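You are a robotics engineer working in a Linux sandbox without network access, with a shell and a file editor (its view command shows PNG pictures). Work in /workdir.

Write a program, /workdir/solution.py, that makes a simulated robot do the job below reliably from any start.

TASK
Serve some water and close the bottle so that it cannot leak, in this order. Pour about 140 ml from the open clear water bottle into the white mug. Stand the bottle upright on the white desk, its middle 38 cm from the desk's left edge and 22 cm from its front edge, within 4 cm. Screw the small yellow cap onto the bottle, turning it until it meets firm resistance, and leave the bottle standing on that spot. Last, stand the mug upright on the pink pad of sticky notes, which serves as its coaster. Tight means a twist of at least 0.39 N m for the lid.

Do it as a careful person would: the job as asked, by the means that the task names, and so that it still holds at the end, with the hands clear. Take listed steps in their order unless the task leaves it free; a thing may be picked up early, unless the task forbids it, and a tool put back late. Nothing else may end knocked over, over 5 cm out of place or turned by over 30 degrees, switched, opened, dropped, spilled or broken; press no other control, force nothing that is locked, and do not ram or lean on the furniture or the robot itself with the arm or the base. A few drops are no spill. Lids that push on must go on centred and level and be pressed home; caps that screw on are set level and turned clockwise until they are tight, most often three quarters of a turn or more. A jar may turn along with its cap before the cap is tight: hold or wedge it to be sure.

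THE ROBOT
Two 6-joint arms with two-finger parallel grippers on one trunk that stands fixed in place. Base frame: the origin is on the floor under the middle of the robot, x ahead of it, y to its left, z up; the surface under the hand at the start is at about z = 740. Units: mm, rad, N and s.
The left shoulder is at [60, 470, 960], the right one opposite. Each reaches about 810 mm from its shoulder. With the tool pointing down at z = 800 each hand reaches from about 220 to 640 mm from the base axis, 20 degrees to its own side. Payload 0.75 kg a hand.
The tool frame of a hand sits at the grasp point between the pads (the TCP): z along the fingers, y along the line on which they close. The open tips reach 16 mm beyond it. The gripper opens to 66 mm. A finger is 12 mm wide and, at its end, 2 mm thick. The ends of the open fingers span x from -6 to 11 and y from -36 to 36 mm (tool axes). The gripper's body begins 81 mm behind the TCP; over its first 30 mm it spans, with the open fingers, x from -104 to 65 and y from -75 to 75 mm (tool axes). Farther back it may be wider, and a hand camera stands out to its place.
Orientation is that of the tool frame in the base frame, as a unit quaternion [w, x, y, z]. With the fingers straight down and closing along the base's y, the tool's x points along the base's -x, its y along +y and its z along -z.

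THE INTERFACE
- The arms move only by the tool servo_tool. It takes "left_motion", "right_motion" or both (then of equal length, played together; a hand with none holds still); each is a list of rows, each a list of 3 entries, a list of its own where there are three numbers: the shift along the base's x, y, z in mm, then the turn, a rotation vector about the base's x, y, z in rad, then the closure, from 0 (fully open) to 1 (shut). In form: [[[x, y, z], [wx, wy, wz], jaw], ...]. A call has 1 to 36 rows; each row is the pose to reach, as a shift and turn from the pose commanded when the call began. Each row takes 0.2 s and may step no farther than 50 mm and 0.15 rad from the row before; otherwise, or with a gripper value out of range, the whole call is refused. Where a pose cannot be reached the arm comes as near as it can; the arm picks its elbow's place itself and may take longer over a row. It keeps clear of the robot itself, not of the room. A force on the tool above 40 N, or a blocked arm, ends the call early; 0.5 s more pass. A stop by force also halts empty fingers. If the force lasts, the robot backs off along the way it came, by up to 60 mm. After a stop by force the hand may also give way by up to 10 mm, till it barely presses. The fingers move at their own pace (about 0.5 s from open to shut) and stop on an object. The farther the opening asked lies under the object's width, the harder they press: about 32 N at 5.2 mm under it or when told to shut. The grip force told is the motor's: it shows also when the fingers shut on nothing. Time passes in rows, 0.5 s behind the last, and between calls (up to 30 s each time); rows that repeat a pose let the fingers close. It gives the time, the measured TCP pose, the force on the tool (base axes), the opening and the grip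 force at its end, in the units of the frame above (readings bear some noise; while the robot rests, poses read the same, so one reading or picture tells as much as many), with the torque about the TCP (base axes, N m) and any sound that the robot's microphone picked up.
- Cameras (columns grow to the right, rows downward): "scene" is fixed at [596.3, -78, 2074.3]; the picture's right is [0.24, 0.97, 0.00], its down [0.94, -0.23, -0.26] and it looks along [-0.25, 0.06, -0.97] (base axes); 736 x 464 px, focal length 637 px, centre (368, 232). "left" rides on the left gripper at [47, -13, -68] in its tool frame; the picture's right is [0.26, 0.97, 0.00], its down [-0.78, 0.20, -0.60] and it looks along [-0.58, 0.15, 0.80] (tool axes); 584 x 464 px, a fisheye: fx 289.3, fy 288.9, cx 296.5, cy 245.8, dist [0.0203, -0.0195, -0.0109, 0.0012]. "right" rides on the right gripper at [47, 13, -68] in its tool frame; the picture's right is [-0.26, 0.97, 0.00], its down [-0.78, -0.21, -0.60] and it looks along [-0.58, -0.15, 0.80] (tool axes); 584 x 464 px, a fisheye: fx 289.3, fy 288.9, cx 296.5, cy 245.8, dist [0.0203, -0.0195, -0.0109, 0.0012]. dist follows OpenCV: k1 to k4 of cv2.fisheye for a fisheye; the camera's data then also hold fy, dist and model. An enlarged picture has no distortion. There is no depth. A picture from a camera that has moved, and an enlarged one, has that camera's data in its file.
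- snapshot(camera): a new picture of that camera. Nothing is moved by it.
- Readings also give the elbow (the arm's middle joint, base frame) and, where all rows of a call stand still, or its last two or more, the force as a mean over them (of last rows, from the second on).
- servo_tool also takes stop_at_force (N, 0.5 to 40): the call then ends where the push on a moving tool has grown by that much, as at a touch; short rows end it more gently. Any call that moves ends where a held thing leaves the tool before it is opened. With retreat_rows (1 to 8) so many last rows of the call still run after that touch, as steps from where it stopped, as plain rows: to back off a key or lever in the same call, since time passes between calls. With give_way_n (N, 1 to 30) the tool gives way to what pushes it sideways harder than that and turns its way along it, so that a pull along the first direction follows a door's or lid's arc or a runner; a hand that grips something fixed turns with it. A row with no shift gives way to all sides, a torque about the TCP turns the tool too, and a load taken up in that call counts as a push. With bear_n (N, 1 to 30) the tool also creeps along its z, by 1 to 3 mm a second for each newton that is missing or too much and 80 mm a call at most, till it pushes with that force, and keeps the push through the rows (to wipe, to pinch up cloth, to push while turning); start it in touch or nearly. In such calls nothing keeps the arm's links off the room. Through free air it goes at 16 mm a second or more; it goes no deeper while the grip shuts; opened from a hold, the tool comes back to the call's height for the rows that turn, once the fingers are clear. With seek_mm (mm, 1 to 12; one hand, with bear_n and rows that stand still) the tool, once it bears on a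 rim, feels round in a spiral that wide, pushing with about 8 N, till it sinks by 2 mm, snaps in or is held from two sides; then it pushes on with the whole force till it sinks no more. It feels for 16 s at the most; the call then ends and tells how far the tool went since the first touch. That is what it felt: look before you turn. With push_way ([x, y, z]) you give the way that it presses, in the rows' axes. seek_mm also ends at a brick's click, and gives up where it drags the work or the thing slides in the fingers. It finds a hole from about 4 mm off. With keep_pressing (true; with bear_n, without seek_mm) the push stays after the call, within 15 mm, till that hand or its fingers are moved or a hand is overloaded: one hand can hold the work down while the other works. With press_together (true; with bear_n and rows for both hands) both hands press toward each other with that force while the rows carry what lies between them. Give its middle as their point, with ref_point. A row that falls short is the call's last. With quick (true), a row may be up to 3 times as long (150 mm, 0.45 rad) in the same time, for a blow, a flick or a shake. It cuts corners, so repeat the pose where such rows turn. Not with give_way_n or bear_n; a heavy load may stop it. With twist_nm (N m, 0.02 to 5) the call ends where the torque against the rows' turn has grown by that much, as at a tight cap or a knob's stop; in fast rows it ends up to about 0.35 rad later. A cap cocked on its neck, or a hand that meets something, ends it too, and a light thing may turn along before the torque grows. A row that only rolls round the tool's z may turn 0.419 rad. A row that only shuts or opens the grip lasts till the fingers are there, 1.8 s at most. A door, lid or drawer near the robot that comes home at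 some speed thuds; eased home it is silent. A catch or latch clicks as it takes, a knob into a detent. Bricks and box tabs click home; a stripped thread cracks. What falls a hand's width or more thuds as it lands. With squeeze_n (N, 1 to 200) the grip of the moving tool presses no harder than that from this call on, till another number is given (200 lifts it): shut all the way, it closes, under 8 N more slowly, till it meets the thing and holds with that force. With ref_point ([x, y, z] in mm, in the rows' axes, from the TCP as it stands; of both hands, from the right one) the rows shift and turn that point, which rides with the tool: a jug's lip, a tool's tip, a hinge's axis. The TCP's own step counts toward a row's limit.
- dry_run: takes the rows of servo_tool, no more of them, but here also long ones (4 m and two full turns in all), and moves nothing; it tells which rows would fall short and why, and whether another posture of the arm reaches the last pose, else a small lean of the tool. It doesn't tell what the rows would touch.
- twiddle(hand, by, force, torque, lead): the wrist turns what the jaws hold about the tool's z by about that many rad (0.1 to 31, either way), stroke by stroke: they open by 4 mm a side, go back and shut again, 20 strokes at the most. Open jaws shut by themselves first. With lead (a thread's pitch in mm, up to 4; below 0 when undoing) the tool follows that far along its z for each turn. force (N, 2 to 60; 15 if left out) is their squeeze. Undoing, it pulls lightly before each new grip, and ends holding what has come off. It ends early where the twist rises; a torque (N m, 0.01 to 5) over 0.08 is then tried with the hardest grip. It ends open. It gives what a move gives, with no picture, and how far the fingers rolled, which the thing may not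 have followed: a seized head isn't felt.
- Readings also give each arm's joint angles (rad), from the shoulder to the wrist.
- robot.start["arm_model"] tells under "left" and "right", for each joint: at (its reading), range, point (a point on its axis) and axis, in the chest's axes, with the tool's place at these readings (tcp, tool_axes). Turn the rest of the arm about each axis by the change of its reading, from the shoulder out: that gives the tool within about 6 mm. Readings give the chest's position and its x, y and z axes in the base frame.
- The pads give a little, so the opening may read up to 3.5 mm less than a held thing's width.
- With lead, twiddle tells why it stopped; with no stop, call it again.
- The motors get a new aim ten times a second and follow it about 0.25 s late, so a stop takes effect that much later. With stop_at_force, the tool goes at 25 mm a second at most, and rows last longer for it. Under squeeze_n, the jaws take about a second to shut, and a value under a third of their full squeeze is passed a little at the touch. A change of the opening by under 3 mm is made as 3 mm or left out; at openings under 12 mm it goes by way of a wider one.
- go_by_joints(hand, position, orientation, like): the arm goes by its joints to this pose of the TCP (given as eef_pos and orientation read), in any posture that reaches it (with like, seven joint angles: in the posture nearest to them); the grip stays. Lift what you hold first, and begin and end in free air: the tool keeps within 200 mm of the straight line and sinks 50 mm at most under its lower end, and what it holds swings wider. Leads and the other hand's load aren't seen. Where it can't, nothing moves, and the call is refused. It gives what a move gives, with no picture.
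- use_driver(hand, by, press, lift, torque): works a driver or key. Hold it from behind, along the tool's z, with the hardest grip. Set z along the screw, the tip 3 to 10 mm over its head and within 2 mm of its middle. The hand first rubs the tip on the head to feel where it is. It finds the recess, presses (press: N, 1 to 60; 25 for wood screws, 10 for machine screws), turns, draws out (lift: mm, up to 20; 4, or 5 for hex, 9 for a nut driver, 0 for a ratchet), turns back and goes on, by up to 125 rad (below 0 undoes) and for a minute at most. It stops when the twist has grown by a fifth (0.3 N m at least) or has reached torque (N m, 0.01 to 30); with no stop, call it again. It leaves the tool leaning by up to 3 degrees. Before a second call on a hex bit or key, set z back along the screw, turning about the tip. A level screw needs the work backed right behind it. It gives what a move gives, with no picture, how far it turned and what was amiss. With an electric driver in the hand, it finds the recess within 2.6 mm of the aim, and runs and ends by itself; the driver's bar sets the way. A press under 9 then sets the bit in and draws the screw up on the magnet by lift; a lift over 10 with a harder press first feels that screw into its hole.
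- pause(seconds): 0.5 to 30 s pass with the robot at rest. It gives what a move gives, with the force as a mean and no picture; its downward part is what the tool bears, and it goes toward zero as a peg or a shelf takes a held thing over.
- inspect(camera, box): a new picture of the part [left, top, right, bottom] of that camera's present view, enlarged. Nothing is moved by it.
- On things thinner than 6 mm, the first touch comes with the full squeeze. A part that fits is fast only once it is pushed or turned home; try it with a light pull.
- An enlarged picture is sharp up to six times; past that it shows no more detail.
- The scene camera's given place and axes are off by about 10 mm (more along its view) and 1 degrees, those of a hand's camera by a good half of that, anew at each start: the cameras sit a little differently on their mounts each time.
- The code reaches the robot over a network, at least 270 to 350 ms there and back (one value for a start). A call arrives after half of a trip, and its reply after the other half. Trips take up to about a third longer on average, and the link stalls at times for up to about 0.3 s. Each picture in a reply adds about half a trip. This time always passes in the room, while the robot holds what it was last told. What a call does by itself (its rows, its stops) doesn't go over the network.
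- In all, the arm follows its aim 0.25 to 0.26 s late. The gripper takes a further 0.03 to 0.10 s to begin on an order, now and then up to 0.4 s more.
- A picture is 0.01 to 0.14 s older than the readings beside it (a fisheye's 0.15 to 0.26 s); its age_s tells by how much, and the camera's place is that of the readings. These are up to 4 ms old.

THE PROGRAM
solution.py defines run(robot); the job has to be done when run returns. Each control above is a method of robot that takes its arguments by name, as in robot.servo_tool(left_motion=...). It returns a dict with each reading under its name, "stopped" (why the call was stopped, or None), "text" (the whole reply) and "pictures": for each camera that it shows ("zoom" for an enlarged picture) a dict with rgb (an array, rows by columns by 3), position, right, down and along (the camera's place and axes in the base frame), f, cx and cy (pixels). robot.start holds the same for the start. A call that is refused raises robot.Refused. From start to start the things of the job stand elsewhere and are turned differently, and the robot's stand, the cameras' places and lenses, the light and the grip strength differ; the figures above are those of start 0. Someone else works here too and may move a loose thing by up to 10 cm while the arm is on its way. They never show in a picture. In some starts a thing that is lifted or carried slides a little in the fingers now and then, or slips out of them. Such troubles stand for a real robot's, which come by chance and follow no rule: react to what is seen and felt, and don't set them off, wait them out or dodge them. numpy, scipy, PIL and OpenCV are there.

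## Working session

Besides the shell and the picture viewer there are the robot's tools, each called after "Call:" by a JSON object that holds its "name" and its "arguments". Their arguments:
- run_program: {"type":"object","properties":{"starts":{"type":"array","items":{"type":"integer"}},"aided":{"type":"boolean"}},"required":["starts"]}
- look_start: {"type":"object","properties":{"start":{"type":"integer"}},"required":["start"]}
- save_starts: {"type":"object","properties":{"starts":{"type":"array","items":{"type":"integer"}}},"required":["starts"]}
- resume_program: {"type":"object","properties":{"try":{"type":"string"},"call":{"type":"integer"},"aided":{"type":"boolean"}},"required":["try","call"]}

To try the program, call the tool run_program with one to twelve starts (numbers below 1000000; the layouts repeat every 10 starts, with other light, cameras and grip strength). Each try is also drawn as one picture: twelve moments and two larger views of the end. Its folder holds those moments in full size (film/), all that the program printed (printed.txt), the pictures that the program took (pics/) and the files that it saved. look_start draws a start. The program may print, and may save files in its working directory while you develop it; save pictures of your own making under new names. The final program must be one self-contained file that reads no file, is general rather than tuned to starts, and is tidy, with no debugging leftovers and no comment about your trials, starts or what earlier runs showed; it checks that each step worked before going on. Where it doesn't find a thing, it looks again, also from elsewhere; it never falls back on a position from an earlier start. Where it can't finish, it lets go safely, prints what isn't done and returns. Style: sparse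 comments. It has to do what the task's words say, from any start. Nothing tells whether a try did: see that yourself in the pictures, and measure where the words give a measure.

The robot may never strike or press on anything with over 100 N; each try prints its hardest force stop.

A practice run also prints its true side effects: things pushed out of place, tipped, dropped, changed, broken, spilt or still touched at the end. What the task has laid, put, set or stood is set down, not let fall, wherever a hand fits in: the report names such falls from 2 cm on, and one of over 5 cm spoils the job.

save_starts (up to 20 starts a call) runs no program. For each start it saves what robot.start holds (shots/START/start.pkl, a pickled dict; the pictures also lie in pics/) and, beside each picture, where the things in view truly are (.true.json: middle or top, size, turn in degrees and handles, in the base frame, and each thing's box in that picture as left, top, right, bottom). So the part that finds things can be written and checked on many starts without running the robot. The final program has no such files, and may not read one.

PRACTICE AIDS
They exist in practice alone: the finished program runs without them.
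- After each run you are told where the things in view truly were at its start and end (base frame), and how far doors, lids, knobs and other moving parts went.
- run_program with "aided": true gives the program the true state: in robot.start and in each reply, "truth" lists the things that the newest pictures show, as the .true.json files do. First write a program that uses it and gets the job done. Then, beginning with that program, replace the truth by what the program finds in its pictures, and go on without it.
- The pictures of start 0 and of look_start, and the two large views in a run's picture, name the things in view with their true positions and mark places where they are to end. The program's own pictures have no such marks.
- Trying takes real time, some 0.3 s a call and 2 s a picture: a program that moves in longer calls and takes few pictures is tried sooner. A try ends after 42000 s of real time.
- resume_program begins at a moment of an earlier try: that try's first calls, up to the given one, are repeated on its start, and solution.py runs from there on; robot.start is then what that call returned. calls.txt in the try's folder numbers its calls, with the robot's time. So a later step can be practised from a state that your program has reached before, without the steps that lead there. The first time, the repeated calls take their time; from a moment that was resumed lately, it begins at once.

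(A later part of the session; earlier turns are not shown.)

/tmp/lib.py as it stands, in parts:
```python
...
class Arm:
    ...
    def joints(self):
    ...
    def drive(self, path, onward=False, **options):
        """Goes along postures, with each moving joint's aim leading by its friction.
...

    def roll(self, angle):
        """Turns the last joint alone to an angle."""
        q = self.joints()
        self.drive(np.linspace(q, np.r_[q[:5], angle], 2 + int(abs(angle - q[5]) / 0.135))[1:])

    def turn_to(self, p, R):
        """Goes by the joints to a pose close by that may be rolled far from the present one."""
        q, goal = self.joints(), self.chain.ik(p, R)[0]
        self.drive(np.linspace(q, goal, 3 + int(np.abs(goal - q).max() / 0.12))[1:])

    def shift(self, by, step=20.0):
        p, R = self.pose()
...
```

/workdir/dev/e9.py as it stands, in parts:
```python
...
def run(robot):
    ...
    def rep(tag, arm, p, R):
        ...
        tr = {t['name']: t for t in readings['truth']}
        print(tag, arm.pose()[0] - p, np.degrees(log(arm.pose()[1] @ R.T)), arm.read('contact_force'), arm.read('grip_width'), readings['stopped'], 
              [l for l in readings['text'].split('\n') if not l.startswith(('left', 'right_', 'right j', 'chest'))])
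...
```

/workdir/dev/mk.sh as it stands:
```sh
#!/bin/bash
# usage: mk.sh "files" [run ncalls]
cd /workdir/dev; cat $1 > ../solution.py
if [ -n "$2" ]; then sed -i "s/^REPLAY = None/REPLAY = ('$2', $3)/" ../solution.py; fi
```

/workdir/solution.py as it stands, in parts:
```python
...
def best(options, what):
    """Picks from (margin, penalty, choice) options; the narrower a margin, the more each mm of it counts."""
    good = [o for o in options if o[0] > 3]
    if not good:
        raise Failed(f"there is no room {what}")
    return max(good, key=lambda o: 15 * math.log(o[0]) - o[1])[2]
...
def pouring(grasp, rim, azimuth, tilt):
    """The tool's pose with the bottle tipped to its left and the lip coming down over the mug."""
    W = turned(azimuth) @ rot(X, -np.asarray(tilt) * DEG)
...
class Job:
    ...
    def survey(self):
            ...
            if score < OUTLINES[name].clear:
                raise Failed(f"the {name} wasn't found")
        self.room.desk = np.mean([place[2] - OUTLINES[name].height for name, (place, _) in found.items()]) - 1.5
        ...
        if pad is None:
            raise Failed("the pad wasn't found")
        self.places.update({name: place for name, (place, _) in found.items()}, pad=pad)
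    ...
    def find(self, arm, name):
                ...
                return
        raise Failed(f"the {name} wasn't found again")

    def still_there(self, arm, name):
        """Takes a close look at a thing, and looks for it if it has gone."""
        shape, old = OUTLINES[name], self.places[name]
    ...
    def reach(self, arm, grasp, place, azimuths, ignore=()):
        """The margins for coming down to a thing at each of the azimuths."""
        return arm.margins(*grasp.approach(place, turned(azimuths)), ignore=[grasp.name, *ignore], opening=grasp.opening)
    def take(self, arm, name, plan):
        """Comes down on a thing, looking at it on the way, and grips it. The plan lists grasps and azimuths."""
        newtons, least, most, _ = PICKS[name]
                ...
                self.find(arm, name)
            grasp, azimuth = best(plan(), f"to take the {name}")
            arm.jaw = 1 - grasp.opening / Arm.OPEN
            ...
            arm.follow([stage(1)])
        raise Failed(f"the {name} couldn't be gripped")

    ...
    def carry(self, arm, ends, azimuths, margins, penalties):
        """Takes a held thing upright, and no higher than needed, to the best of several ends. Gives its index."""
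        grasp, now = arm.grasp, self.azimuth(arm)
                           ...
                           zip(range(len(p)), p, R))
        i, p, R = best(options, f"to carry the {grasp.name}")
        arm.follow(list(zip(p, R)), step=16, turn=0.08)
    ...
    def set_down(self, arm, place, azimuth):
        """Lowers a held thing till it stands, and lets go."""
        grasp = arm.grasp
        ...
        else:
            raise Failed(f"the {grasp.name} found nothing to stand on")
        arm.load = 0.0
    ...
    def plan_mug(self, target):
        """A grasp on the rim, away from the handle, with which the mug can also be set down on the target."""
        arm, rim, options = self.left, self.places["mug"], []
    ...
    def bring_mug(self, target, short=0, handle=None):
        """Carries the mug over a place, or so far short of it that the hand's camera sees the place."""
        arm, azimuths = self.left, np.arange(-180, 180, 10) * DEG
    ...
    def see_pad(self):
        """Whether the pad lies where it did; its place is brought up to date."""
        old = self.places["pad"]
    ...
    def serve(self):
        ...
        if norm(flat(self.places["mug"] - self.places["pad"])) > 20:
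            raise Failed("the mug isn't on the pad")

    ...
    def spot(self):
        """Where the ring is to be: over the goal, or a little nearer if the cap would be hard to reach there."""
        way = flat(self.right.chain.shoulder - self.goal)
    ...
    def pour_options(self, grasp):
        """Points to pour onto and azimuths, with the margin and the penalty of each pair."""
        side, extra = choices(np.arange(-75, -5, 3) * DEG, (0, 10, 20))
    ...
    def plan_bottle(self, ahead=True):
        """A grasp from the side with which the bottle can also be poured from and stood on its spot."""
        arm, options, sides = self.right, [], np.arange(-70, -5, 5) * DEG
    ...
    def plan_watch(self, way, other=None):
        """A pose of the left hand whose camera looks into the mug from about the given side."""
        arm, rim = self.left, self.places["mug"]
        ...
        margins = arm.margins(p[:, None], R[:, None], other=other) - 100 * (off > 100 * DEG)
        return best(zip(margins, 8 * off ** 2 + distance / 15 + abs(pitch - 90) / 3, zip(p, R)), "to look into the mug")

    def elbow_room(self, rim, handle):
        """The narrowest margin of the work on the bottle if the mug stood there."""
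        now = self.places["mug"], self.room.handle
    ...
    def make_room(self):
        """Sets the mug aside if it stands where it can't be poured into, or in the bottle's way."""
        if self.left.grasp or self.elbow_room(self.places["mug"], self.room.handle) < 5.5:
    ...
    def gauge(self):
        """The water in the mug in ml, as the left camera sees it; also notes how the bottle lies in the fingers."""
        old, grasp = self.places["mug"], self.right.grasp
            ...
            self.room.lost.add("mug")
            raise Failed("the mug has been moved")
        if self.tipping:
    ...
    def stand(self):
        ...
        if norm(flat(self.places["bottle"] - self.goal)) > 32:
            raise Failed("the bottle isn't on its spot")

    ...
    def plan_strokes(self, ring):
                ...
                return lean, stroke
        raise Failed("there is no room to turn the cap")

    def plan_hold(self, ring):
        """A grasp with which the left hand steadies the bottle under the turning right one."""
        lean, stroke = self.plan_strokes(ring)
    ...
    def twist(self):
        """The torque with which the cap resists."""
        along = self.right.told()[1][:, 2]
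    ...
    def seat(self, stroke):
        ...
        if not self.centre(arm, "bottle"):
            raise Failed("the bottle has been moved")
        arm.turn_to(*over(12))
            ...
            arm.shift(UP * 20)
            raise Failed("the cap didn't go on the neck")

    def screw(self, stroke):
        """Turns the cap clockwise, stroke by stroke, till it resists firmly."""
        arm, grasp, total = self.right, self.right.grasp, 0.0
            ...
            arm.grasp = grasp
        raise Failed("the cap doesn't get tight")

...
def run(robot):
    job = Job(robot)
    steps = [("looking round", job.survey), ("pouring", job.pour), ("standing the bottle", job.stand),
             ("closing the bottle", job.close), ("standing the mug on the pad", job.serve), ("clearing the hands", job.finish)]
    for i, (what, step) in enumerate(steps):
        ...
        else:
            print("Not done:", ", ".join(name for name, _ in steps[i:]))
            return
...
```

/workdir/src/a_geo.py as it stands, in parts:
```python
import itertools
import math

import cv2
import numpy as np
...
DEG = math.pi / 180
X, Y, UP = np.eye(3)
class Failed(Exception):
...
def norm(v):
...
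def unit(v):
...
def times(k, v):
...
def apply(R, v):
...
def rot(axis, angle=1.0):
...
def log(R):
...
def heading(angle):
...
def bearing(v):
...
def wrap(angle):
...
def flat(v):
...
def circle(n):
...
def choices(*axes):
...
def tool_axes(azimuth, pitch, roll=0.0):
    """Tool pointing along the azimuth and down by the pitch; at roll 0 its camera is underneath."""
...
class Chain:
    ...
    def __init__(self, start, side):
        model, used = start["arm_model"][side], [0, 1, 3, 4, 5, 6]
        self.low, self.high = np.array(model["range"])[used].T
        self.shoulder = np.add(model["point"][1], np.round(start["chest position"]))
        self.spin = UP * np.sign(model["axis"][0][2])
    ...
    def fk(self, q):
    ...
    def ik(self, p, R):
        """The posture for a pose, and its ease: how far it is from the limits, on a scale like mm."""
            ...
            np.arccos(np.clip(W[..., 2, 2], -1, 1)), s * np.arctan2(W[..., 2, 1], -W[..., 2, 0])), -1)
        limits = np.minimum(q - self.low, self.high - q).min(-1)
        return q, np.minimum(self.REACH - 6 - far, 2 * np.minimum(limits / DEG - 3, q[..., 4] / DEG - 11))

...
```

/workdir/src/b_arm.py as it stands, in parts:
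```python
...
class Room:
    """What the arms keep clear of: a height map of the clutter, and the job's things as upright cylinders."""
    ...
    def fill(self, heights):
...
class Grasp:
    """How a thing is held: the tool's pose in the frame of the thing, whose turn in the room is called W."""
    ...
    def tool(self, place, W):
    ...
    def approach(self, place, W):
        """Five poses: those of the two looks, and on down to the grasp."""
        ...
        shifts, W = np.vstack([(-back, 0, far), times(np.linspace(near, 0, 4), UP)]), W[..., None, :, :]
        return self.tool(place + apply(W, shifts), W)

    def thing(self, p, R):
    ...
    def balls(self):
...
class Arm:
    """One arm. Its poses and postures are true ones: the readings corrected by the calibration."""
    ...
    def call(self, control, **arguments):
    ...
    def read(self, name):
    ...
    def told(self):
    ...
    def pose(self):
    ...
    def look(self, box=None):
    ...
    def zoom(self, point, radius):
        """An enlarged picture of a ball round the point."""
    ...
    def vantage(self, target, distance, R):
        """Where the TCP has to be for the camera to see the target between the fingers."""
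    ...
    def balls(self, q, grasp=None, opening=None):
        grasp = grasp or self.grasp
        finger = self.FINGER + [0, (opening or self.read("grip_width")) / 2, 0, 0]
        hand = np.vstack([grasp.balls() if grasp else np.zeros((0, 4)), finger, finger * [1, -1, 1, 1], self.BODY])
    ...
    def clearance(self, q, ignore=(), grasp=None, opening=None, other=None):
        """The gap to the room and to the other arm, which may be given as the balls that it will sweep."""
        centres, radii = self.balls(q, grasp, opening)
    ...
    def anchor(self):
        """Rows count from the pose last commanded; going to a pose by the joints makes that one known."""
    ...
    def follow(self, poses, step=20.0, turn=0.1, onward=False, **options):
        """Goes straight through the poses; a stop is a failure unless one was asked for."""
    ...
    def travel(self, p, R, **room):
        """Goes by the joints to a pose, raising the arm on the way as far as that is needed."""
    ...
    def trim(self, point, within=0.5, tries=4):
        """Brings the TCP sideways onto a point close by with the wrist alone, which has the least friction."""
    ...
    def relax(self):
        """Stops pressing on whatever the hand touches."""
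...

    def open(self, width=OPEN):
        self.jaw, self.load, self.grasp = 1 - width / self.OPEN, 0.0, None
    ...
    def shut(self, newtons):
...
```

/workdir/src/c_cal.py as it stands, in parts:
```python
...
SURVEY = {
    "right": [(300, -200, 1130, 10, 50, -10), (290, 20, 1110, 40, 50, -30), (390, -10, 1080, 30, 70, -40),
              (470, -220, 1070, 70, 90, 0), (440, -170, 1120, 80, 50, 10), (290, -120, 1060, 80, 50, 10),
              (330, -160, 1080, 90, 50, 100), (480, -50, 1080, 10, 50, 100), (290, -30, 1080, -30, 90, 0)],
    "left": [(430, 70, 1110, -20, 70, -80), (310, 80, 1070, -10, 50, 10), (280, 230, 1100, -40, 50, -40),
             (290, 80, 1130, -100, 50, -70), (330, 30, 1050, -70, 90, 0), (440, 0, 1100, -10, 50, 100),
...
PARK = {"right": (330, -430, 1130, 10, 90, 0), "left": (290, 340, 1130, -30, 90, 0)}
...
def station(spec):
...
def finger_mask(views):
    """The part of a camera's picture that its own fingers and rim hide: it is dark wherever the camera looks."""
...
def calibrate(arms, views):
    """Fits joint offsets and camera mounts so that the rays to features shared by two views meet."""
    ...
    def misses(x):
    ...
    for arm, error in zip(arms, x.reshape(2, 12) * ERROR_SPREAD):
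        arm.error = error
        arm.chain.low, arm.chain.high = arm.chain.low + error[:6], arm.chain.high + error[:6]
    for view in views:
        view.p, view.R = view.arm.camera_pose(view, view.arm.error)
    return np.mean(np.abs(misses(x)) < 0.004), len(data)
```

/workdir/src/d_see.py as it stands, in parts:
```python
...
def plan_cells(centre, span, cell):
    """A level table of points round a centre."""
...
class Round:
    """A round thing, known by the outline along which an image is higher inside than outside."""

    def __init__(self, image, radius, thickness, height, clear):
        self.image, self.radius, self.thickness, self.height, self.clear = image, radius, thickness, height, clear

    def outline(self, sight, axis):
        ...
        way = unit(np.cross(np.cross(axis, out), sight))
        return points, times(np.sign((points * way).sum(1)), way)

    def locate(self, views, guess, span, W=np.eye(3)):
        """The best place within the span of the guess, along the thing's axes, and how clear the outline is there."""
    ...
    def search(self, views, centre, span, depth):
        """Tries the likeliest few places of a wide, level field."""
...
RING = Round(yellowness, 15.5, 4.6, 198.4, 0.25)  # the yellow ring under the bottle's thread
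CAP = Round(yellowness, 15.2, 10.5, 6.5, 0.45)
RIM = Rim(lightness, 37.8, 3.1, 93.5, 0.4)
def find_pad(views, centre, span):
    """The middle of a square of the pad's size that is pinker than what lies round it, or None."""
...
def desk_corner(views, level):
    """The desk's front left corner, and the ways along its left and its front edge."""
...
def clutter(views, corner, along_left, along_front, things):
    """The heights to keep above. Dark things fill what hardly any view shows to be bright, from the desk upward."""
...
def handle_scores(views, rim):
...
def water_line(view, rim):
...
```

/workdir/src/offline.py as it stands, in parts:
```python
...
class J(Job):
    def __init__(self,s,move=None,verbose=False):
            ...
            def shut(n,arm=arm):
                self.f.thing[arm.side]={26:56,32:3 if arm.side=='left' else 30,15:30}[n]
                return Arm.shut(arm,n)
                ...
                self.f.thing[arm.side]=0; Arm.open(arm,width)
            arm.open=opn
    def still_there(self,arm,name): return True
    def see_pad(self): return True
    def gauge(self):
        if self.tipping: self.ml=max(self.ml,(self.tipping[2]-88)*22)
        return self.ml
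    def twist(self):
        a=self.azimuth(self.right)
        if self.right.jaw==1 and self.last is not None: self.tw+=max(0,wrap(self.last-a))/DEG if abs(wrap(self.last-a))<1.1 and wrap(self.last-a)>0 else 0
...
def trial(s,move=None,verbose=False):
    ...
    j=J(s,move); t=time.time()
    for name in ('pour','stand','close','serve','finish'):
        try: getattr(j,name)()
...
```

```bash
cd /workdir && cp -r src /workdir/src_v4 && python3 - <<'E'
import re
def sub(path, old, new):
    s=open(path).read(); assert s.count(old)==1,(path,old,s.count(old)); open(path,'w').write(s.replace(old,new))
sub('src/a_geo.py','import itertools\nimport math\n','import itertools\nimport math\nfrom contextlib import suppress\n')
sub('src/a_geo.py','''        self.low, self.high = np.array(model["range"])[used].T
''','''        self.range, self.offsets = np.array(model["range"])[used].T, np.zeros(6)
''')
sub('src/a_geo.py','''        limits = np.minimum(q - self.low, self.high - q).min(-1)
''','''        low, high = self.range + self.offsets
        limits = np.minimum(q - low, high - q).min(-1)
''')
sub('src/c_cal.py','''        arm.error = error
        arm.chain.low, arm.chain.high = arm.chain.low + error[:6], arm.chain.high + error[:6]
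''','''        arm.error, arm.chain.offsets = error, error[:6]
''')
sub('src/c_cal.py','''    return np.mean(np.abs(misses(x)) < 0.004), len(data)
''','''    dbg("calibration", np.mean(np.abs(misses(x)) < 0.004), len(data))
    if np.mean(np.abs(misses(x)) < 0.004) < 0.3:
        raise Failed("the views don't agree")
''')
sub('src/d_see.py','''    def __init__(self, image, radius, thickness, height, clear):
        self.image, self.radius, self.thickness, self.height, self.clear = image, radius, thickness, height, clear
''','''    def __init__(self, image, radius, thickness, height, clear, above=0):
        self.image, self.radius, self.thickness = image, radius, thickness
        self.height, self.clear, self.above = height, clear, above
''')
sub('src/d_see.py','''        return points, times(np.sign((points * way).sum(1)), way)''','''        return points + axis * self.above, times(np.sign((points * way).sum(1)), way)''')
sub('src/d_see.py','''CAP = Round(''','''CAPPED = Round(yellowness, 15.3, 18.5, 198.4, 0.35, above=7.3)  # that ring and the cap on top of it
CAP = Round(''')
sub('src/b_arm.py','''        return self.tool(place + apply(W, shifts), W)''','''        return self.tool(place[..., None, :] + apply(W, shifts), W)''')
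sub('src/b_arm.py','''    def open(self, width=OPEN):''','''    def withdraw(self):
        """Opens the fingers a little and lifts them straight up, clear of the job's things."""
        self.relax()
        self.open(min(self.read("grip_width") + 18, self.OPEN))
        p, R = self.pose()
        above = p + times(np.arange(10, self.room.desk + 260 - p[2], 10), UP)
        above = above[np.logical_and.accumulate(self.chain.ik(above, R)[1] > -4)]
        if len(above):
            self.follow([(above[-1], R)], step=15)

    def open(self, width=OPEN):''')
E
cat > src/e_job.py <<'E'


# ---------------------------------------------------------------- the job

WANTED = 140.0  # ml
FROM_FRONT, FROM_LEFT = 220.0, 380.0
TIGHT = 0.47  # N m: the 0.39 asked for and the wrist's own friction
SEATED = 14.6  # from the ring's middle to that of a cap that is set on, and to the lip
TILTS = np.arange(0, 106, 15)
TRIES = 5
# The squeeze, the least and the most opening that mean a hold, and the weight in kg.
PICKS = {"bottle": (19, 44, 63, 0.3), "mug": (32, 0.6, 13, 0.42), "cap": (15, 27, 35, 0.0)}


def best(options, what):
    """Picks from (margin, penalty, choice) options; the narrower a margin, the more each mm of it counts."""
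    good = [o for o in options if o[0] > 3]
    if not good:
        raise Failed(f"there is no room {what}")
    return max(good, key=lambda o: 15 * math.log(o[0]) - o[1])[2]


def turned(azimuth):
    return rot(UP, azimuth)


def side_grasp(height, pitch):
    return Grasp("bottle", UP * (height - RING.height), tool_axes(0, pitch * DEG), Arm.OPEN)


def cap_grasp(lean):
    R = tool_axes(0, (90 - lean) * DEG)
    return Grasp("cap", -R[:, 2] * (12.3 + lean / 14), R, 52)


def pouring(grasp, rim, azimuth, tilt):
    """The tool's pose with the bottle tipped to its left and the lip coming down over the mug."""
    W = turned(azimuth) @ rot(X, -np.asarray(tilt) * DEG)
    back = 8 + 130 * np.maximum(1 - np.asarray(tilt) / 60, 0) ** 1.5
    high = 28 + 215 * np.maximum(1 - np.asarray(tilt) / 90, 0) ** 1.2
    lip = rim - times(back, heading(azimuth + math.pi / 2)) + times(high, UP)
    return grasp.tool(lip - apply(W, [0, 11, SEATED]), W)


class Job:
    def __init__(self, robot):
        self.room, readings = Room(), dict(robot.start)
        self.left, self.right = self.arms = [Arm(robot, readings, self.room, side) for side in ("left", "right")]
        self.left.other, self.right.other = self.right, self.left
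        self.outlines = {"bottle": RING, "mug": RIM, "cap": CAP}
        self.places, self.goal, self.surveys = self.room.places, None, 0
        self.poured, self.tipping = 0.0, None

    # -- looking

    def park(self, arm):
        if norm(arm.pose()[0] - PARK[arm.side][:3]) > 20:
            arm.travel(*station(PARK[arm.side]))

    def survey(self):
        """Looks round with both hands, from other places each time, and finds the things and the bottle's spot."""
        shift, views = heading(2.5 * self.surveys) * 25 * bool(self.surveys), []
        self.surveys += 1
        for arm in self.arms:
            self.park(arm)
            arm.anchor()
        for arm in self.arms[::-1]:
            own = []
            for p, R in map(station, SURVEY[arm.side]):
                with suppress(Failed):
                    arm.travel(p + shift, R)
                own.append(arm.look())
            self.park(arm)
            arm.lens, arm.fingers = own[0], finger_mask(own)
            for view in own:
                view.hidden = arm.fingers
            views += own
        calibrate(self.arms, views)
        middle, span, found = np.array([440, 20, self.room.desk]), (260, 330), {}
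        for name, shape in self.outlines.items():
            found[name], score = shape.search(views, middle + UP * shape.height, span, 9)
            dbg(name, found[name], round(score, 2))
            if score < shape.clear:
                raise Failed(f"the {name} wasn't found")
        desk = np.mean([place[2] - self.outlines[name].height for name, place in found.items()]) - 1.5
        found["pad"] = find_pad(views, flat(middle) + UP * (desk + 10), span)
        if found["pad"] is None:
            raise Failed("the pad wasn't found")
        corner, along_left, along_front = desk_corner(views, desk)
        self.room.desk, self.goal = desk, corner + FROM_FRONT * along_left + FROM_LEFT * along_front
        self.room.fill(clutter(views, corner, along_left, along_front, found.values()))
        self.places.update(found)
        self.see_handle(views)
        dbg("pad", found["pad"], "goal", self.goal)

    def see_handle(self, views):
        scores = handle_scores(views, self.places["mug"])
        self.room.handle = scores.argmax() * 5 * DEG if scores.max() > 0.2 else None
        dbg("handle", scores.max(), scores.argmax() * 5)

    def find(self, arm, name):
        """Looks for a thing that may not be where it was, from one place after another."""
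        self.room.lost.add(name)
        views, old = [], self.places[name]
        for p, R in sorted(map(station, SURVEY[arm.side]), key=lambda pose: norm(pose[0] + pose[1][:, 2] * 150 - old)):
            with suppress(Failed):
                arm.travel(p, R)
                views.append(arm.look())
            if len(views) < 3:
                continue
            span = 45 + 30 * len(views)
            if name == "pad":
                place = find_pad(views, old, span + 60)
            else:
                shape = self.outlines[name]
                place, score = shape.search(views, flat(old) + UP * (self.room.desk + shape.height + 4), span, 9)
                dbg("find", name, place, score)
                place = place if score > shape.clear else None
            if place is not None:
                self.places[name] = place
                self.room.lost.discard(name)
                if name == "mug":
                    self.see_handle(views)
                return
        raise Failed(f"the {name} wasn't found again")

    def still_there(self, arm, name):
        """Takes a close look at a thing, and looks for it if it has gone."""
        shape, old = self.outlines[name], self.places[name]
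        view = arm.zoom(old, 1.5 * shape.radius + 18)
        sight = unit(old - view.p)
        grazing = sight[2] > -0.5
        place, score = shape.locate([view], old, (18, 14, 5) if grazing else (16, 16, 0), turned(bearing(sight)))
        dbg("look", arm.side, name, place, place - old, round(score, 2), grazing)
        if grazing:
            across = unit(np.cross(sight, UP))
            place = old + across * (across @ (place - old))
        if score < shape.clear or norm(place - old) > 14:
            self.find(arm, name)
            return False
        self.places[name] = place
        if name == "mug" and self.room.handle is None:
            self.see_handle([view])
        return True

    # -- taking, carrying and setting down

    def radial(self, arm, place):
        return bearing(place - arm.chain.shoulder)

    def azimuth(self, arm, grasp):
        return bearing(grasp.thing(*arm.pose())[1][:, 0])

    def reach(self, arm, grasp, place, azimuths, ignore=()):
        """The margins for coming down to a thing at each of the azimuths."""
        return arm.margins(*grasp.approach(place, turned(azimuths)), ignore=[grasp.name, *ignore], opening=grasp.opening)

    def take(self, arm, name, plan):
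        """Comes down on a thing, looking at it on the way, and grips it. The plan lists grasps and azimuths."""
        newtons, least, most, _ = PICKS[name]
        for _ in range(6):
            if name in self.room.lost:
                self.find(arm, name)
            grasp, azimuth = best(plan(), f"to take the {name}")
            arm.jaw = 1 - grasp.opening / Arm.OPEN

            def stage(i):
                p, R = grasp.approach(self.places[name], turned(azimuth))
                return p[i], R[i]

            arm.travel(*stage(0))
            if not self.still_there(arm, name):
                continue
            arm.follow([stage(1)])
            if not self.still_there(arm, name):
                continue
            for i, step in ((2, 15), (4, 12)):
                arm.follow([stage(i)], step=step)
                arm.trim(stage(i)[0], within=1.2, tries=3)
            width = arm.shut(newtons)
            dbg("took", name, width, arm.pose()[0] - stage(4)[0], np.degrees(azimuth), grasp.R[2, 2])
            if least < width < most:
                grasp.offset[2] += arm.pose()[0][2] - stage(4)[0][2]
                return grasp
            arm.open(grasp.opening)
            arm.follow([stage(1)])
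        raise Failed(f"the {name} couldn't be gripped")

    def lift(self, arm, name, plan):
        if not arm.grasp:
            arm.grasp, arm.load = self.take(arm, name, plan), PICKS[name][3]
            if name == "mug" and self.room.handle is not None:
                arm.grasp.handle = self.room.handle - self.azimuth(arm, arm.grasp)
            arm.shift(UP * 25, step=10)
        self.check_hold(arm)

    def check_hold(self, arm):
        if arm.read("grip_width") < PICKS[arm.grasp.name][1]:
            raise Failed(f"the {arm.grasp.name} has slipped out")

    def carry(self, arm, ends, azimuths, margins, penalties):
        """Takes a held thing upright, and no higher than needed, to the best of several ends. Gives its index."""
        grasp, now = arm.grasp, self.azimuth(arm, arm.grasp)
        start, floor = grasp.thing(*arm.pose())[0], self.room.desk + self.outlines[grasp.name].height
        part, options = np.r_[np.linspace(0, 1, 12), 1], []
        for rise, extra in itertools.product((45, 125, 240), (0, -2 * math.pi, 2 * math.pi)):
            places = start + part[:, None] * (ends - start)[..., None, :]
            places[..., :-1, 2] = np.maximum(places[..., :-1, 2], floor + rise)
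            swing = wrap(azimuths - now) + extra
            p, R = grasp.tool(places, turned(now + swing[:, None] * part))
            options += zip(np.minimum(arm.margins(p, R, ignore=["pad"]), margins), penalties + rise / 12 + np.abs(swing),
                           zip(range(len(p)), p, R))
        i, p, R = best(options, f"to carry the {grasp.name}")
        arm.follow(list(zip(p, R)), step=16, turn=0.08)
        self.check_hold(arm)
        return i

    def set_down(self, arm, place, azimuth):
        """Lowers a held thing till it stands, and lets go."""
        grasp = arm.grasp
        p, R = grasp.tool(place, turned(azimuth))
        for i, rise in enumerate(np.arange(arm.pose()[0][2] - p[2] - 9, -25, -9)):
            before = arm.pose()[0][2]
            arm.follow([(p + UP * rise, R)], step=4, onward=i > 0)
            dbg("lowered", round(rise), arm.pose()[0] - p, np.degrees(log(arm.pose()[1] @ R.T)), arm.read("contact_force"))
            if i and before - arm.pose()[0][2] < 4.5:
                break
        else:
            raise Failed(f"the {grasp.name} found nothing to stand on")
        arm.load = 0.0
        arm.relax()
        self.places[grasp.name] = flat(grasp.thing(*arm.pose())[0]) + UP * place[2]
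        if grasp.name == "mug":
            self.room.handle = None if grasp.handle is None else grasp.handle + azimuth
        self.let_go(arm, grasp)

    def put_down(self, arm, place, spread):
        """Sets a held thing down on a place or, for want of room, at some distance from it."""
        azimuths = np.arange(-180, 180, 5) * DEG
        for end in [place, *(place + circle(8) * spread)]:
            margins = self.reach(arm, arm.grasp, end, azimuths)
            if margins.max() > 3:
                break
        self.set_down(arm, end, azimuths[self.carry(arm, end + UP * 50, azimuths, margins, 0)])

    def let_go(self, arm, grasp):
        arm.open(grasp.opening)
        p, R = arm.pose()
        if grasp.name == "bottle":
            p = p - flat(R[:, 2]) * 45 + UP * 45
            arm.follow([(p, R), (p + UP * 110, R)], step=15)
        else:
            arm.follow([(p + UP * (70 if grasp.name == "mug" else 22), R)], step=12)

    # -- the mug

    def plan_mug(self, target):
        """A grasp on the rim, away from the handle, with which the mug can also be set down on the target."""
        arm, rim, options = self.left, self.places["mug"], []
        azimuths = np.arange(-180, 180, 10) * DEG
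        for pitch, side in itertools.product((90, 75, 60), (1, -1)):
            grasp = Grasp("mug", (0, 37.4 * side, -25), tool_axes(0, pitch * DEG), 40)
            there = self.reach(arm, grasp, target, azimuths, ["handle", "pad", "other arm"]).max()
            here = self.reach(arm, grasp, rim, azimuths, ["other arm"] + ["handle"] * (self.room.handle is None))
            options += [(min(m, there), (90 - pitch) / 4 + abs(wrap(a - self.radial(arm, rim))), (grasp, a))
                        for m, a in zip(here, azimuths)]
        return options

    def lift_mug(self, target):
        self.park(self.right)
        self.lift(self.left, "mug", lambda: self.plan_mug(target))

    def bring_mug(self, target, short=0, handle=None):
        """Carries the mug over a place, or so far short of it that the hand's camera sees the place."""
        arm, azimuths = self.left, np.arange(-180, 180, 10) * DEG
        ends = target + UP * 40 - short * apply(turned(azimuths), unit(flat(arm.grasp.offset)))
        there = self.reach(arm, arm.grasp, target, azimuths, ["pad"])
        off = np.abs(wrap(azimuths + arm.grasp.handle - handle)) if handle and arm.grasp.handle else 0 * azimuths
        return azimuths[self.carry(arm, ends, azimuths, there, 15 * off)]

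    def see_pad(self):
        """Whether the pad lies where it did; its place is brought up to date."""
        old = self.places["pad"]
        place = find_pad([self.left.look()], old, 150)
        dbg("pad", place, old)
        if place is None or norm(place - old) > 15:
            self.find(self.right, "pad")
            self.park(self.right)
        else:
            self.places["pad"] = (place + old) / 2
        return norm(self.places["pad"] - old) < 15

    def serve(self):
        arm, rise = self.left, UP * (RIM.height + 1.5)
        self.lift_mug(self.places["pad"] + rise)
        for _ in range(3):
            azimuth = self.bring_mug(self.places["pad"] + rise, 97)
            if self.see_pad():
                break
        arm.follow([arm.grasp.tool(self.places["pad"] + rise + UP * 40, turned(azimuth))], step=12)
        self.set_down(arm, self.places["pad"] + rise, azimuth)
        self.still_there(arm, "mug")
        bare = find_pad([arm.look()], self.places["pad"], 180)
        if bare is not None:
            self.places["pad"] = bare
        if norm(flat(self.places["mug"] - self.places["pad"])) > 20:
            raise Failed("the mug isn't on the pad")

    # -- pouring

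    def spot(self):
        """Where the ring is to be: over the goal, or a little nearer if the cap would be hard to reach there."""
        way = flat(self.right.chain.shoulder - self.goal)
        return self.goal + unit(way) * np.clip(norm(way) - 535, 0, 20) + UP * (RING.height + 1.5)

    def off_spot(self):
        return "bottle" in self.room.lost or norm(flat(self.places["bottle"] - self.goal)) > 32

    def pour_options(self, grasp):
        """Points to pour onto and azimuths, with the margin and the penalty of each pair."""
        side, extra = choices(np.arange(-75, -5, 3) * DEG, (0, 10, 20))
        rims, azimuths = self.places["mug"] + times(extra, UP), self.radial(self.right, self.places["mug"]) + side
        p, R = pouring(grasp, rims[:, None], azimuths[:, None], TILTS)
        margins = self.right.margins(p, R, grasp=grasp, opening=58, ignore=["mug", "other arm"])
        return rims, azimuths, margins, 0.8 * extra + 3 * np.abs(side + 0.7)

    def plan_bottle(self, ahead=True):
        """A grasp from the side with which the bottle can also be poured from and stood on its spot."""
        arm, options, sides = self.right, [], np.arange(-70, -5, 5) * DEG
        for pitch in (20, 15, 27):
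            grasp, ring = side_grasp(80, pitch), self.places["bottle"]
            later = self.reach(arm, grasp, self.spot(), self.radial(arm, self.spot()) + sides, ["other arm"]).max()
            if ahead:
                later = min(later, self.pour_options(grasp)[2].max())
            here = self.reach(arm, grasp, ring, self.radial(arm, ring) + sides, ["other arm"])
            options += [(min(m, later), abs(pitch - 20) / 2 + 5 * abs(side + 0.5),
                         (grasp, self.radial(arm, ring) + side)) for m, side in zip(here, sides)]
        return options

    def plan_watch(self, way, other=None):
        """A pose of the left hand whose camera looks into the mug from about the given side."""
        arm, rim = self.left, self.places["mug"]
        azimuth, pitch, distance = choices(np.arange(-180, 180, 10) * DEG, (84, 90, 96), (230, 270, 310))
        R = tool_axes(azimuth, pitch * DEG)
        p = arm.vantage(rim - UP * 15, distance, R)
        off = np.abs(wrap(bearing(p + apply(R, arm.lens.mount[0]) - rim) - way))
        margins = arm.margins(p[:, None], R[:, None], other=other) - 100 * (off > 100 * DEG)
        return best(zip(margins, 8 * off ** 2 + distance / 15 + abs(pitch - 90) / 3, zip(p, R)), "to look into the mug")

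    def elbow_room(self, rim, handle):
        """The narrowest margin of the work on the bottle if the mug stood there."""
        now = self.places["mug"], self.room.handle
        self.places["mug"], self.room.handle = rim, handle
        margin = min(max(option[0] for option in plan) for plan in (self.plan_bottle(), self.plan_hold(self.spot())))
        self.places["mug"], self.room.handle = now
        return min(margin, norm(flat(rim - self.spot())) - 85)

    def make_room(self):
        """Sets the mug aside if it stands where it can't be poured into, or in the bottle's way."""
        if self.elbow_room(self.places["mug"], self.room.handle) < 5.5:
            middle = flat(self.spot()) + [-50, 150, self.room.desk + RIM.height + 1.5]
            cells = plan_cells(middle, 70, 35).reshape(-1, 3)
            cells = cells[self.room.distance(cells - UP * 85, ["mug", "handle"]) > 50]
            place = best([(self.elbow_room(c, math.pi / 2), norm(c - middle) / 30, c) for c in cells], "to pour")
            self.lift_mug(place)
            self.set_down(self.left, place, self.bring_mug(place, handle=math.pi / 2))
            self.still_there(self.left, "mug")
            self.park(self.left)

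    def aim(self):
        """Brings the bottle next to the mug, and the left camera over the mug."""
        arm = self.right
        for _ in range(3):
            rims, azimuths, margins, penalties = self.pour_options(arm.grasp)
            i = self.carry(arm, arm.grasp.thing(*pouring(arm.grasp, rims, azimuths, 0))[0], azimuths, margins, penalties)
            extra, sweep = rims[i] - self.places["mug"], arm.chain.ik(*pouring(arm.grasp, rims[i], azimuths[i], TILTS))[0]
            self.left.travel(*self.plan_watch(azimuths[i] + math.pi / 2, arm.balls(sweep)))
            if self.still_there(self.left, "mug"):
                return self.places["mug"] + extra, azimuths[i]
            self.park(self.left)
        raise Failed("the mug doesn't stay in its place")

    def gauge(self):
        """The water in the mug in ml, as the left camera sees it; also notes how the bottle lies in the fingers."""
        self.check_hold(self.right)
        old, grasp = self.places["mug"], self.right.grasp
        ring, W = grasp.thing(*self.right.pose())
        view = self.left.zoom((2 * old + ring) / 3, 50 + norm(ring - old) / 2) if self.tipping else self.left.zoom(old, 62)
        rim, score = RIM.locate([view], old, (10, 10, 0))
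        if score < RIM.clear or norm(rim - old) > 8:
            self.untip()
            self.find(self.left, "mug")
            raise Failed("the mug has been moved")
        if self.tipping:
            seen, clear = RING.locate([view], ring, (14, 3, 28), W)
            sideways = norm(np.cross(unit(ring - view.p), W[:, 2]))
            dbg("  ring", (seen - ring) @ W, round(clear, 2), round(sideways, 2), grasp.offset)
            if clear > RING.clear:
                grasp.offset -= np.clip((seen - ring) @ W, -12, 12) * [0.6, 0, min(1.5 * sideways, 0.7)]
        depth, strength = water_line(view, RIM.locate([view], rim, (3, 3, 5))[0])
        dbg("gauge", rim, round(score, 2), depth, round(strength, 3), self.left.readings["time"])
        return 3.9 * (88 - depth) if strength > 0.014 else 0.0

    def tip(self, tilts, **options):
        grasp, (rim, azimuth, _) = self.right.grasp, self.tipping
        self.tipping = rim, azimuth, tilts[-1]
        self.right.follow([pouring(grasp, rim, azimuth, tilt) for tilt in tilts], **options)

    def untip(self):
        if self.tipping:
            self.tip(np.linspace(self.tipping[2], 0, 16)[1:], turn=0.13)
            self.tipping = None

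    def pour(self):
        """Tips the bottle by small steps, watching the water rise in the mug."""
        self.make_room()
        self.lift(self.right, "bottle", self.plan_bottle)
        rim, azimuth = self.aim()
        self.poured = max(self.poured, self.gauge())
        self.tipping, tilt = (rim, azimuth, 0), 45.0
        self.tip(np.linspace(0, tilt, 10))
        while self.poured < WANTED - 10 and tilt < 108:
            self.tip([tilt])
            while self.poured < WANTED - 8 and tilt < 108:
                tilt += np.clip((WANTED - self.poured) / 3.2, 3.5, 22) / np.interp(tilt, [50, 70, 78, 83], [5, 7, 15, 22])
                self.tip([tilt], onward=True)
                self.poured = max(self.poured, self.gauge())
                dbg("tilt", round(tilt, 1), self.poured, self.right.pose()[0] - self.right.chain.fk(self.right.goal)[0])
            self.tip([tilt - 7, tilt - 14], turn=0.13)
            self.right.load = 0.16
            self.right.call("pause", seconds=1.5)
            self.poured = self.gauge() or self.poured
        self.untip()
        print(f"The mug holds about {self.poured:.0f} ml.")

    def stand(self):
        arm = self.right
        if arm.grasp or self.off_spot():
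            self.park(self.left)
            self.lift(arm, "bottle", lambda: self.plan_bottle(False))
            self.put_down(arm, self.spot(), 9)
            self.still_there(arm, "bottle")
        if self.off_spot():
            raise Failed("the bottle isn't on its spot")

    # -- the cap

    def plan_stroke(self, grasp, ring):
        """The longest run of azimuths through which the hand can turn the cap."""
        arm = self.right
        azimuths = self.radial(arm, ring) + np.arange(165, -166, -5) * DEG
        W = turned(azimuths)[:, None]
        p, R = grasp.tool(ring + apply(W, np.array([(0, 0, SEATED - 3), (0, 0, 32), (24, 0, 32)])), W)
        runs = ndimage.label(arm.margins(p, R, ignore=["bottle", "other arm"], opening=46) > 2)[0]
        return azimuths[(runs > 0) & (runs == np.bincount(runs, runs > 0).argmax())]

    def plan_turning(self, ring):
        """The grasp of the cap with the least lean that gives the hand a good stroke over the bottle."""
        for grasp in map(cap_grasp, (0, 6, 10, 14, 18, 22)):
            if len(self.plan_stroke(grasp, ring)) > 18:
                return grasp
        raise Failed("there is no room to turn the cap")

    def plan_hold(self, ring):
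        """A grasp with which the left hand steadies the bottle under the turning right one."""
        turning = self.plan_turning(ring)
        sweep = self.right.chain.ik(*turning.tool(ring + UP * SEATED, turned(self.plan_stroke(turning, ring)[::6])))[0]
        other, options = self.right.balls(sweep, turning, 46), []
        azimuths = self.radial(self.left, ring) + np.arange(-80, 81, 5) * DEG
        for height, pitch in itertools.product((105, 122), (15, 8, 24)):
            grasp = side_grasp(height, pitch)
            p, R = grasp.tool(ring, turned(azimuths)[:, None])
            margins = np.minimum(self.reach(self.left, grasp, ring, azimuths, ["other arm"]),
                                 self.left.margins(p, R, ignore=["bottle"], other=other))
            options += [(m, abs(pitch - 15) / 3 + (height - 105) / 2, (grasp, a)) for m, a in zip(margins, azimuths)]
        return options

    def plan_cap(self):
        arm, place, grasp = self.right, self.places["cap"], self.plan_turning(self.places["bottle"])
        sides = np.arange(-150, 151, 10) * DEG
        margins = self.reach(arm, grasp, place, self.radial(arm, place) + sides)
        return [(m, abs(side), (grasp, self.radial(arm, place) + side)) for m, side in zip(margins, sides)]

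    def align(self):
        """Sees the held cap and the bottle's ring in one picture, so that the camera's bias cancels."""
        arm, ring = self.right, self.places["bottle"]
        cap, W = arm.grasp.thing(*arm.pose())
        view = arm.zoom((cap + ring) / 2, 46)
        (held, cap_score), (seen, ring_score) = CAP.locate([view], cap, (8, 4, 7), W), RING.locate([view], ring, (12, 12, 0))
        dbg("align", (held - cap) @ W, round(cap_score, 2), seen - ring, round(ring_score, 2))
        if cap_score < CAP.clear or norm((held - cap) * [1, 1, 1.5]) > 6.5:
            raise Failed("the cap has slid in the fingers")
        if ring_score < RING.clear:
            raise Failed("the bottle's neck can't be seen")
        arm.grasp.offset -= (held - cap) @ W
        self.places["bottle"] = seen

    def seat(self, azimuth):
        """Sets the cap level on the bottle's neck, feeling round if it stays on the lip."""
        arm = self.right

        def over(shift):
            return arm.grasp.tool(self.places["bottle"] + UP * SEATED + shift, turned(azimuth))

        beside = over(heading(azimuth) * 24 + UP * 17)
        arm.travel(*arm.chain.fk(arm.chain.ik(*beside)[0] - np.eye(6)[1] * 0.08))
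        arm.follow([beside], step=10)
        self.align()
        for miss in [0 * X, *circle(6) * 2.5]:
            arm.follow([over(miss + UP * 15)], step=6)
            arm.trim(over(miss + UP * 15)[0], within=0.4)
            arm.shift(UP * (over(UP * -3)[0] - arm.pose()[0]), step=2.5)
            dbg("seated", miss, arm.pose()[0] - over(0)[0])
            if arm.pose()[0][2] < over(UP * 3.5)[0][2]:
                return
        arm.shift(UP * 25)
        raise Failed("the cap didn't go on the neck")

    def twist(self):
        """The torque with which the cap resists."""
        along = self.right.told()[1][:, 2]
        return float(np.dot(self.right.read("torque"), along) / along[2])

    def screw(self, stroke):
        """Turns the cap clockwise, stroke by stroke, till it resists firmly."""
        arm, grasp, total, felt = self.right, self.right.grasp, 0.0, []
        while True:
            place = grasp.thing(*arm.pose())[0]
            start, angle, firm = stroke[0] + wrap(self.azimuth(arm, grasp) - stroke[0]), 0.0, bool(felt)
            arm.shut(32)
            self.check_hold(arm)

            def at(degrees):
                return grasp.tool(place - UP * (1 + degrees / 120 + min(len(felt) / 3, 7)), turned(start - degrees * DEG))

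            span, tight = (start - stroke[-1]) / DEG, False
            while angle < span - 1 and not tight:
                onward, angle = angle > 0, min(angle + (4 if firm else 60), span)
                stopped = arm.follow([at(angle)], turn=0.07, onward=onward, twist_nm=0.5 if firm else 0.18)
                if stopped:
                    angle += wrap(start - angle * DEG - self.azimuth(arm, grasp)) / DEG
                self.check_hold(arm)
                firm = bool(stopped) or self.twist() > 0.18
                felt += [self.twist()] * (self.twist() > 0.3)
                dbg("turn", round(total + angle), round(self.twist(), 2), stopped, arm.pose()[0] - at(angle)[0], self.left.read("torque"), self.left.read("grip_width"))
                # The bottle may begin to turn along before the twist has its full reserve.
                tight = self.twist() > TIGHT + 0.08 or len(felt) > 8 and np.median(felt[-5:]) > TIGHT
                if len(felt) == 12:
                    self.left.shut(PICKS["bottle"][0] + 3)
            total += angle
            if tight and total > 100:
                return
            if tight or total > 900:
                arm.follow([at(degrees) for degrees in np.linspace(angle, 0, 20)], turn=0.1)
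                arm.shift(UP * 25)
                raise Failed("the cap sits askew" if tight else "the cap doesn't get tight")
            arm.relax()
            place = grasp.thing(*arm.pose())[0]
            arm.open(46)
            arm.follow([grasp.tool(place, turned(a)) for a in stroke[::-1]], turn=0.14)
            arm.grasp = grasp

    def close(self):
        arm = self.right
        self.stand()
        self.lift(arm, "cap", self.plan_cap)
        self.park(arm)
        hold = self.take(self.left, "bottle", lambda: self.plan_hold(self.places["bottle"]))
        stroke = self.plan_stroke(arm.grasp, self.places["bottle"])
        if self.off_spot() or len(stroke) < 10:
            raise Failed("the bottle has been moved")
        self.seat(stroke[0])
        self.screw(stroke)
        self.outlines["bottle"] = CAPPED
        del self.places["cap"]
        with suppress(Failed):
            arm.relax()
            self.let_go(arm, arm.grasp)
            self.park(arm)
            self.let_go(self.left, hold)

    # -- finishing

    def check_bottle(self):
        """Sees that the closed bottle stands on its spot, and clears the hands."""
        self.recover()
        self.find(self.right, "bottle")
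        self.stand()
        self.park(self.right)

    def recover(self):
        """Empties both hands and parks them, so that a step can begin afresh."""
        self.untip()
        for arm in sorted(self.arms, key=lambda a: (a.jaw == 1, a is self.left)):
            name = arm.grasp and arm.grasp.name
            if name and arm.read("grip_width") > PICKS[name][1]:
                self.put_down(arm, self.places[name], 50)
            else:
                if name:
                    self.places[name] = flat(arm.grasp.thing(*arm.pose())[0]) + UP * self.places[name][2]
                    self.room.lost.add(name)
                if name or arm.jaw == 1 or arm.pose()[0][2] < self.room.desk + 240:
                    arm.withdraw()
            self.park(arm)
        for name in sorted(self.room.lost):
            arm = self.left if name == "mug" else self.right
            self.find(arm, name)
            self.park(arm)


def run(robot):
    job = Job(robot)
    steps = [("finding the things", job.survey), ("pouring", job.pour), ("standing the bottle", job.stand),
             ("closing the bottle", job.close), ("standing the mug on the pad", job.serve), ("clearing the hands", job.check_bottle)]
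    for i, (what, step) in enumerate(steps):
        for attempt in range(TRIES):
            try:
                dbg("==", what, job.left.readings["time"])
                if attempt:
                    job.recover()
                step()
                break
            except (Failed, robot.Refused) as trouble:
                print(f"Trouble while {what}: {trouble}")
        else:
            with suppress(Failed, robot.Refused):
                job.recover()
            print("Not done:", ", ".join(name for name, _ in steps[i:]))
            return
    print("Done.")
E
cat src/mk.sh src/lib.sh
```

```text
#!/bin/bash
# usage: mk.sh "files" [run ncalls]
cd /workdir/src; cat $1 > ../solution.py
if [ -n "$2" ]; then sed -i "s/^REPLAY = None/REPLAY = ('$2', $3)/" ../solution.py; fi
cd /workdir/src; cat a_geo.py b_arm.py c_cal.py d_see.py $(ls e_job.py 2>/dev/null) > /tmp/lib.py
```

```bash
cd /workdir && python3 - <<'E'
def sub(path, old, new):
    s=open(path).read(); assert s.count(old)==1,(path,old,s.count(old)); open(path,'w').write(s.replace(old,new))
J='src/e_job.py'
sub(J,'''        hold = self.take(self.left, "bottle"''','''        self.take(self.left, "bottle"''')
sub(J,'''        self.outlines["bottle"] = CAPPED
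        del self.places["cap"]
        with suppress(Failed):
            arm.relax()
            self.let_go(arm, arm.grasp)
            self.park(arm)
            self.let_go(self.left, hold)
''','''        self.outlines["bottle"], arm.grasp = CAPPED, None
        del self.places["cap"]
''')
sub(J,'''        """Sees that the closed bottle stands on its spot, and clears the hands."""''','''        """Clears the hands and sees that the closed bottle stands on its spot."""''')
sub(J,'''             ("closing the bottle", job.close), ("standing the mug on the pad", job.serve), ("clearing the hands", job.check_bottle)]''',
'''             ("closing the bottle", job.close), ("letting go of the bottle", job.check_bottle),
             ("standing the mug on the pad", job.serve), ("clearing the hands", job.check_bottle)]''')
sub(J,'''        """Takes a held thing upright, and no higher than needed, to the best of several ends. Gives its index."""''',
'''        """Takes a held thing upright to the best of several ends, at their height if it can. Gives the end's index."""''')
sub(J,'''            options += zip(np.minimum(arm.margins(p, R, ignore=["pad"]), margins), penalties + rise / 12 + np.abs(swing),
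                           zip(range(len(p)), p, R))''','''            options += zip(np.minimum(arm.margins(p, R, ignore=["pad"]), margins),
                           penalties + np.abs(floor + rise - ends[..., 2]) / 12 + np.abs(swing), zip(range(len(p)), p, R))''')
sub('src/b_arm.py','''    def roll(self, angle):
        """Turns the last joint alone to an angle."""
        q = self.joints()
        self.drive(np.linspace(q, np.r_[q[:5], angle], 2 + int(abs(angle - q[5]) / 0.135))[1:])

    def turn_to(self, p, R):
        """Goes by the joints to a pose close by that may be rolled far from the present one."""
        q, goal = self.joints(), self.chain.ik(p, R)[0]
        self.drive(np.linspace(q, goal, 3 + int(np.abs(goal - q).max() / 0.12))[1:])

''','')
open('src/devrec.py','a').write('''def dbg(*a, **k):
    print(f"[{len(_REC[0].rec)}]" if _REC else "", *a, **k)
''')
open('src/lib.sh','w').write('''cd /workdir/src; cat a_geo.py b_arm.py c_cal.py d_see.py e_job.py > /tmp/lib.py; printf '\\ndef dbg(*a, **k):\\n    print(*a, **k)\\n' >> /tmp/lib.py\n''')
O='src/offline.py'
sub(O,'{26:56,32:','{19:56,22:56,32:')
sub(O,'''    def see_pad(self): return True
''','''    def see_pad(self): return True
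    def align(self): pass
    def find(self,arm,name): self.room.lost.discard(name)
''')
sub(O,'a=self.azimuth(self.right)','a=self.azimuth(self.right,self.right.grasp)')
sub(O,"('pour','stand','close','serve','finish')","('pour','stand','close','check_bottle','serve','check_bottle')")
sub(O,"            arm.open=opn\n","            arm.open=opn; arm.look=lambda *a:None\n        lib.find_pad=lambda *a:None\n")
E
sh src/lib.sh; cd src; (python3 offline.py 0 1 2 3 4 > /tmp/o1.txt 2>&1 &  python3 offline.py 5 6 7 8 9 > /tmp/o2.txt 2>&1; wait); cat /tmp/o1.txt /tmp/o2.txt
```

```text
Traceback (most recent call last):
  File "/workdir/src/offline.py", line 57, in <module>
    for s in map(int,sys.argv[1:]): print(s,trial(s,verbose=len(sys.argv)==2))
                                            ~~~~~^^^^^^^^^^^^^^^^^^^^^^^^^^^^
  File "/workdir/src/offline.py", line 50, in trial
    try: getattr(j,name)()
         ~~~~~~~~~~~~~~~^^
  File "/tmp/lib.py", line 1293, in close
    self.screw(stroke)
    ~~~~~~~~~~^^^^^^^^
  File "/tmp/lib.py", line 1264, in screw
    felt += [self.twist()] * (self.twist() > 0.3)
            ~~~~~~~~~~~~~~~^~~~~~~~~~~~~~~~~~~~~~
TypeError: can't multiply sequence by non-int of type 'numpy.bool'
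Traceback (most recent call last):
  File "/workdir/src/offline.py", line 57, in <module>
    for s in map(int,sys.argv[1:]): print(s,trial(s,verbose=len(sys.argv)==2))
                                            ~~~~~^^^^^^^^^^^^^^^^^^^^^^^^^^^^
  File "/workdir/src/offline.py", line 50, in trial
    try: getattr(j,name)()
         ~~~~~~~~~~~~~~~^^
  File "/tmp/lib.py", line 1293, in close
    self.screw(stroke)
    ~~~~~~~~~~^^^^^^^^
  File "/tmp/lib.py", line 1264, in screw
    felt += [self.twist()] * (self.twist() > 0.3)
            ~~~~~~~~~~~~~~~^~~~~~~~~~~~~~~~~~~~~~
TypeError: can't multiply sequence by non-int of type 'numpy.bool'
```

```bash
cd /workdir && python3 - <<'E'
def sub(path, old, new):
    s=open(path).read(); assert s.count(old)==1,(path,old,s.count(old)); open(path,'w').write(s.replace(old,new))
sub('src/e_job.py','''                felt += [self.twist()] * (self.twist() > 0.3)
''','''                if self.twist() > 0.3:
                    felt.append(self.twist())
''')
E
sh src/lib.sh; cd src; (python3 offline.py 0 1 2 3 4 > /tmp/o1.txt 2>&1 &  python3 offline.py 5 6 7 8 9 > /tmp/o2.txt 2>&1; wait); cat /tmp/o1.txt /tmp/o2.txt
```

```text
0 ok robot 225s calls 95 cpu 2.0
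1 ok robot 221s calls 95 cpu 1.8
2 ok robot 226s calls 96 cpu 1.8
3 ok robot 220s calls 95 cpu 1.7
4 ok robot 229s calls 100 cpu 1.7
5 ok robot 219s calls 95 cpu 1.8
6 ok robot 252s calls 106 cpu 3.3
7 ok robot 220s calls 95 cpu 1.9
8 ok robot 284s calls 120 cpu 1.8
9 ok robot 344s calls 144 cpu 2.9
```

```bash
cd /workdir && sh src/dev.sh && grep -n "^REPLAY" solution.py
```

```text
1351:REPLAY = None
```

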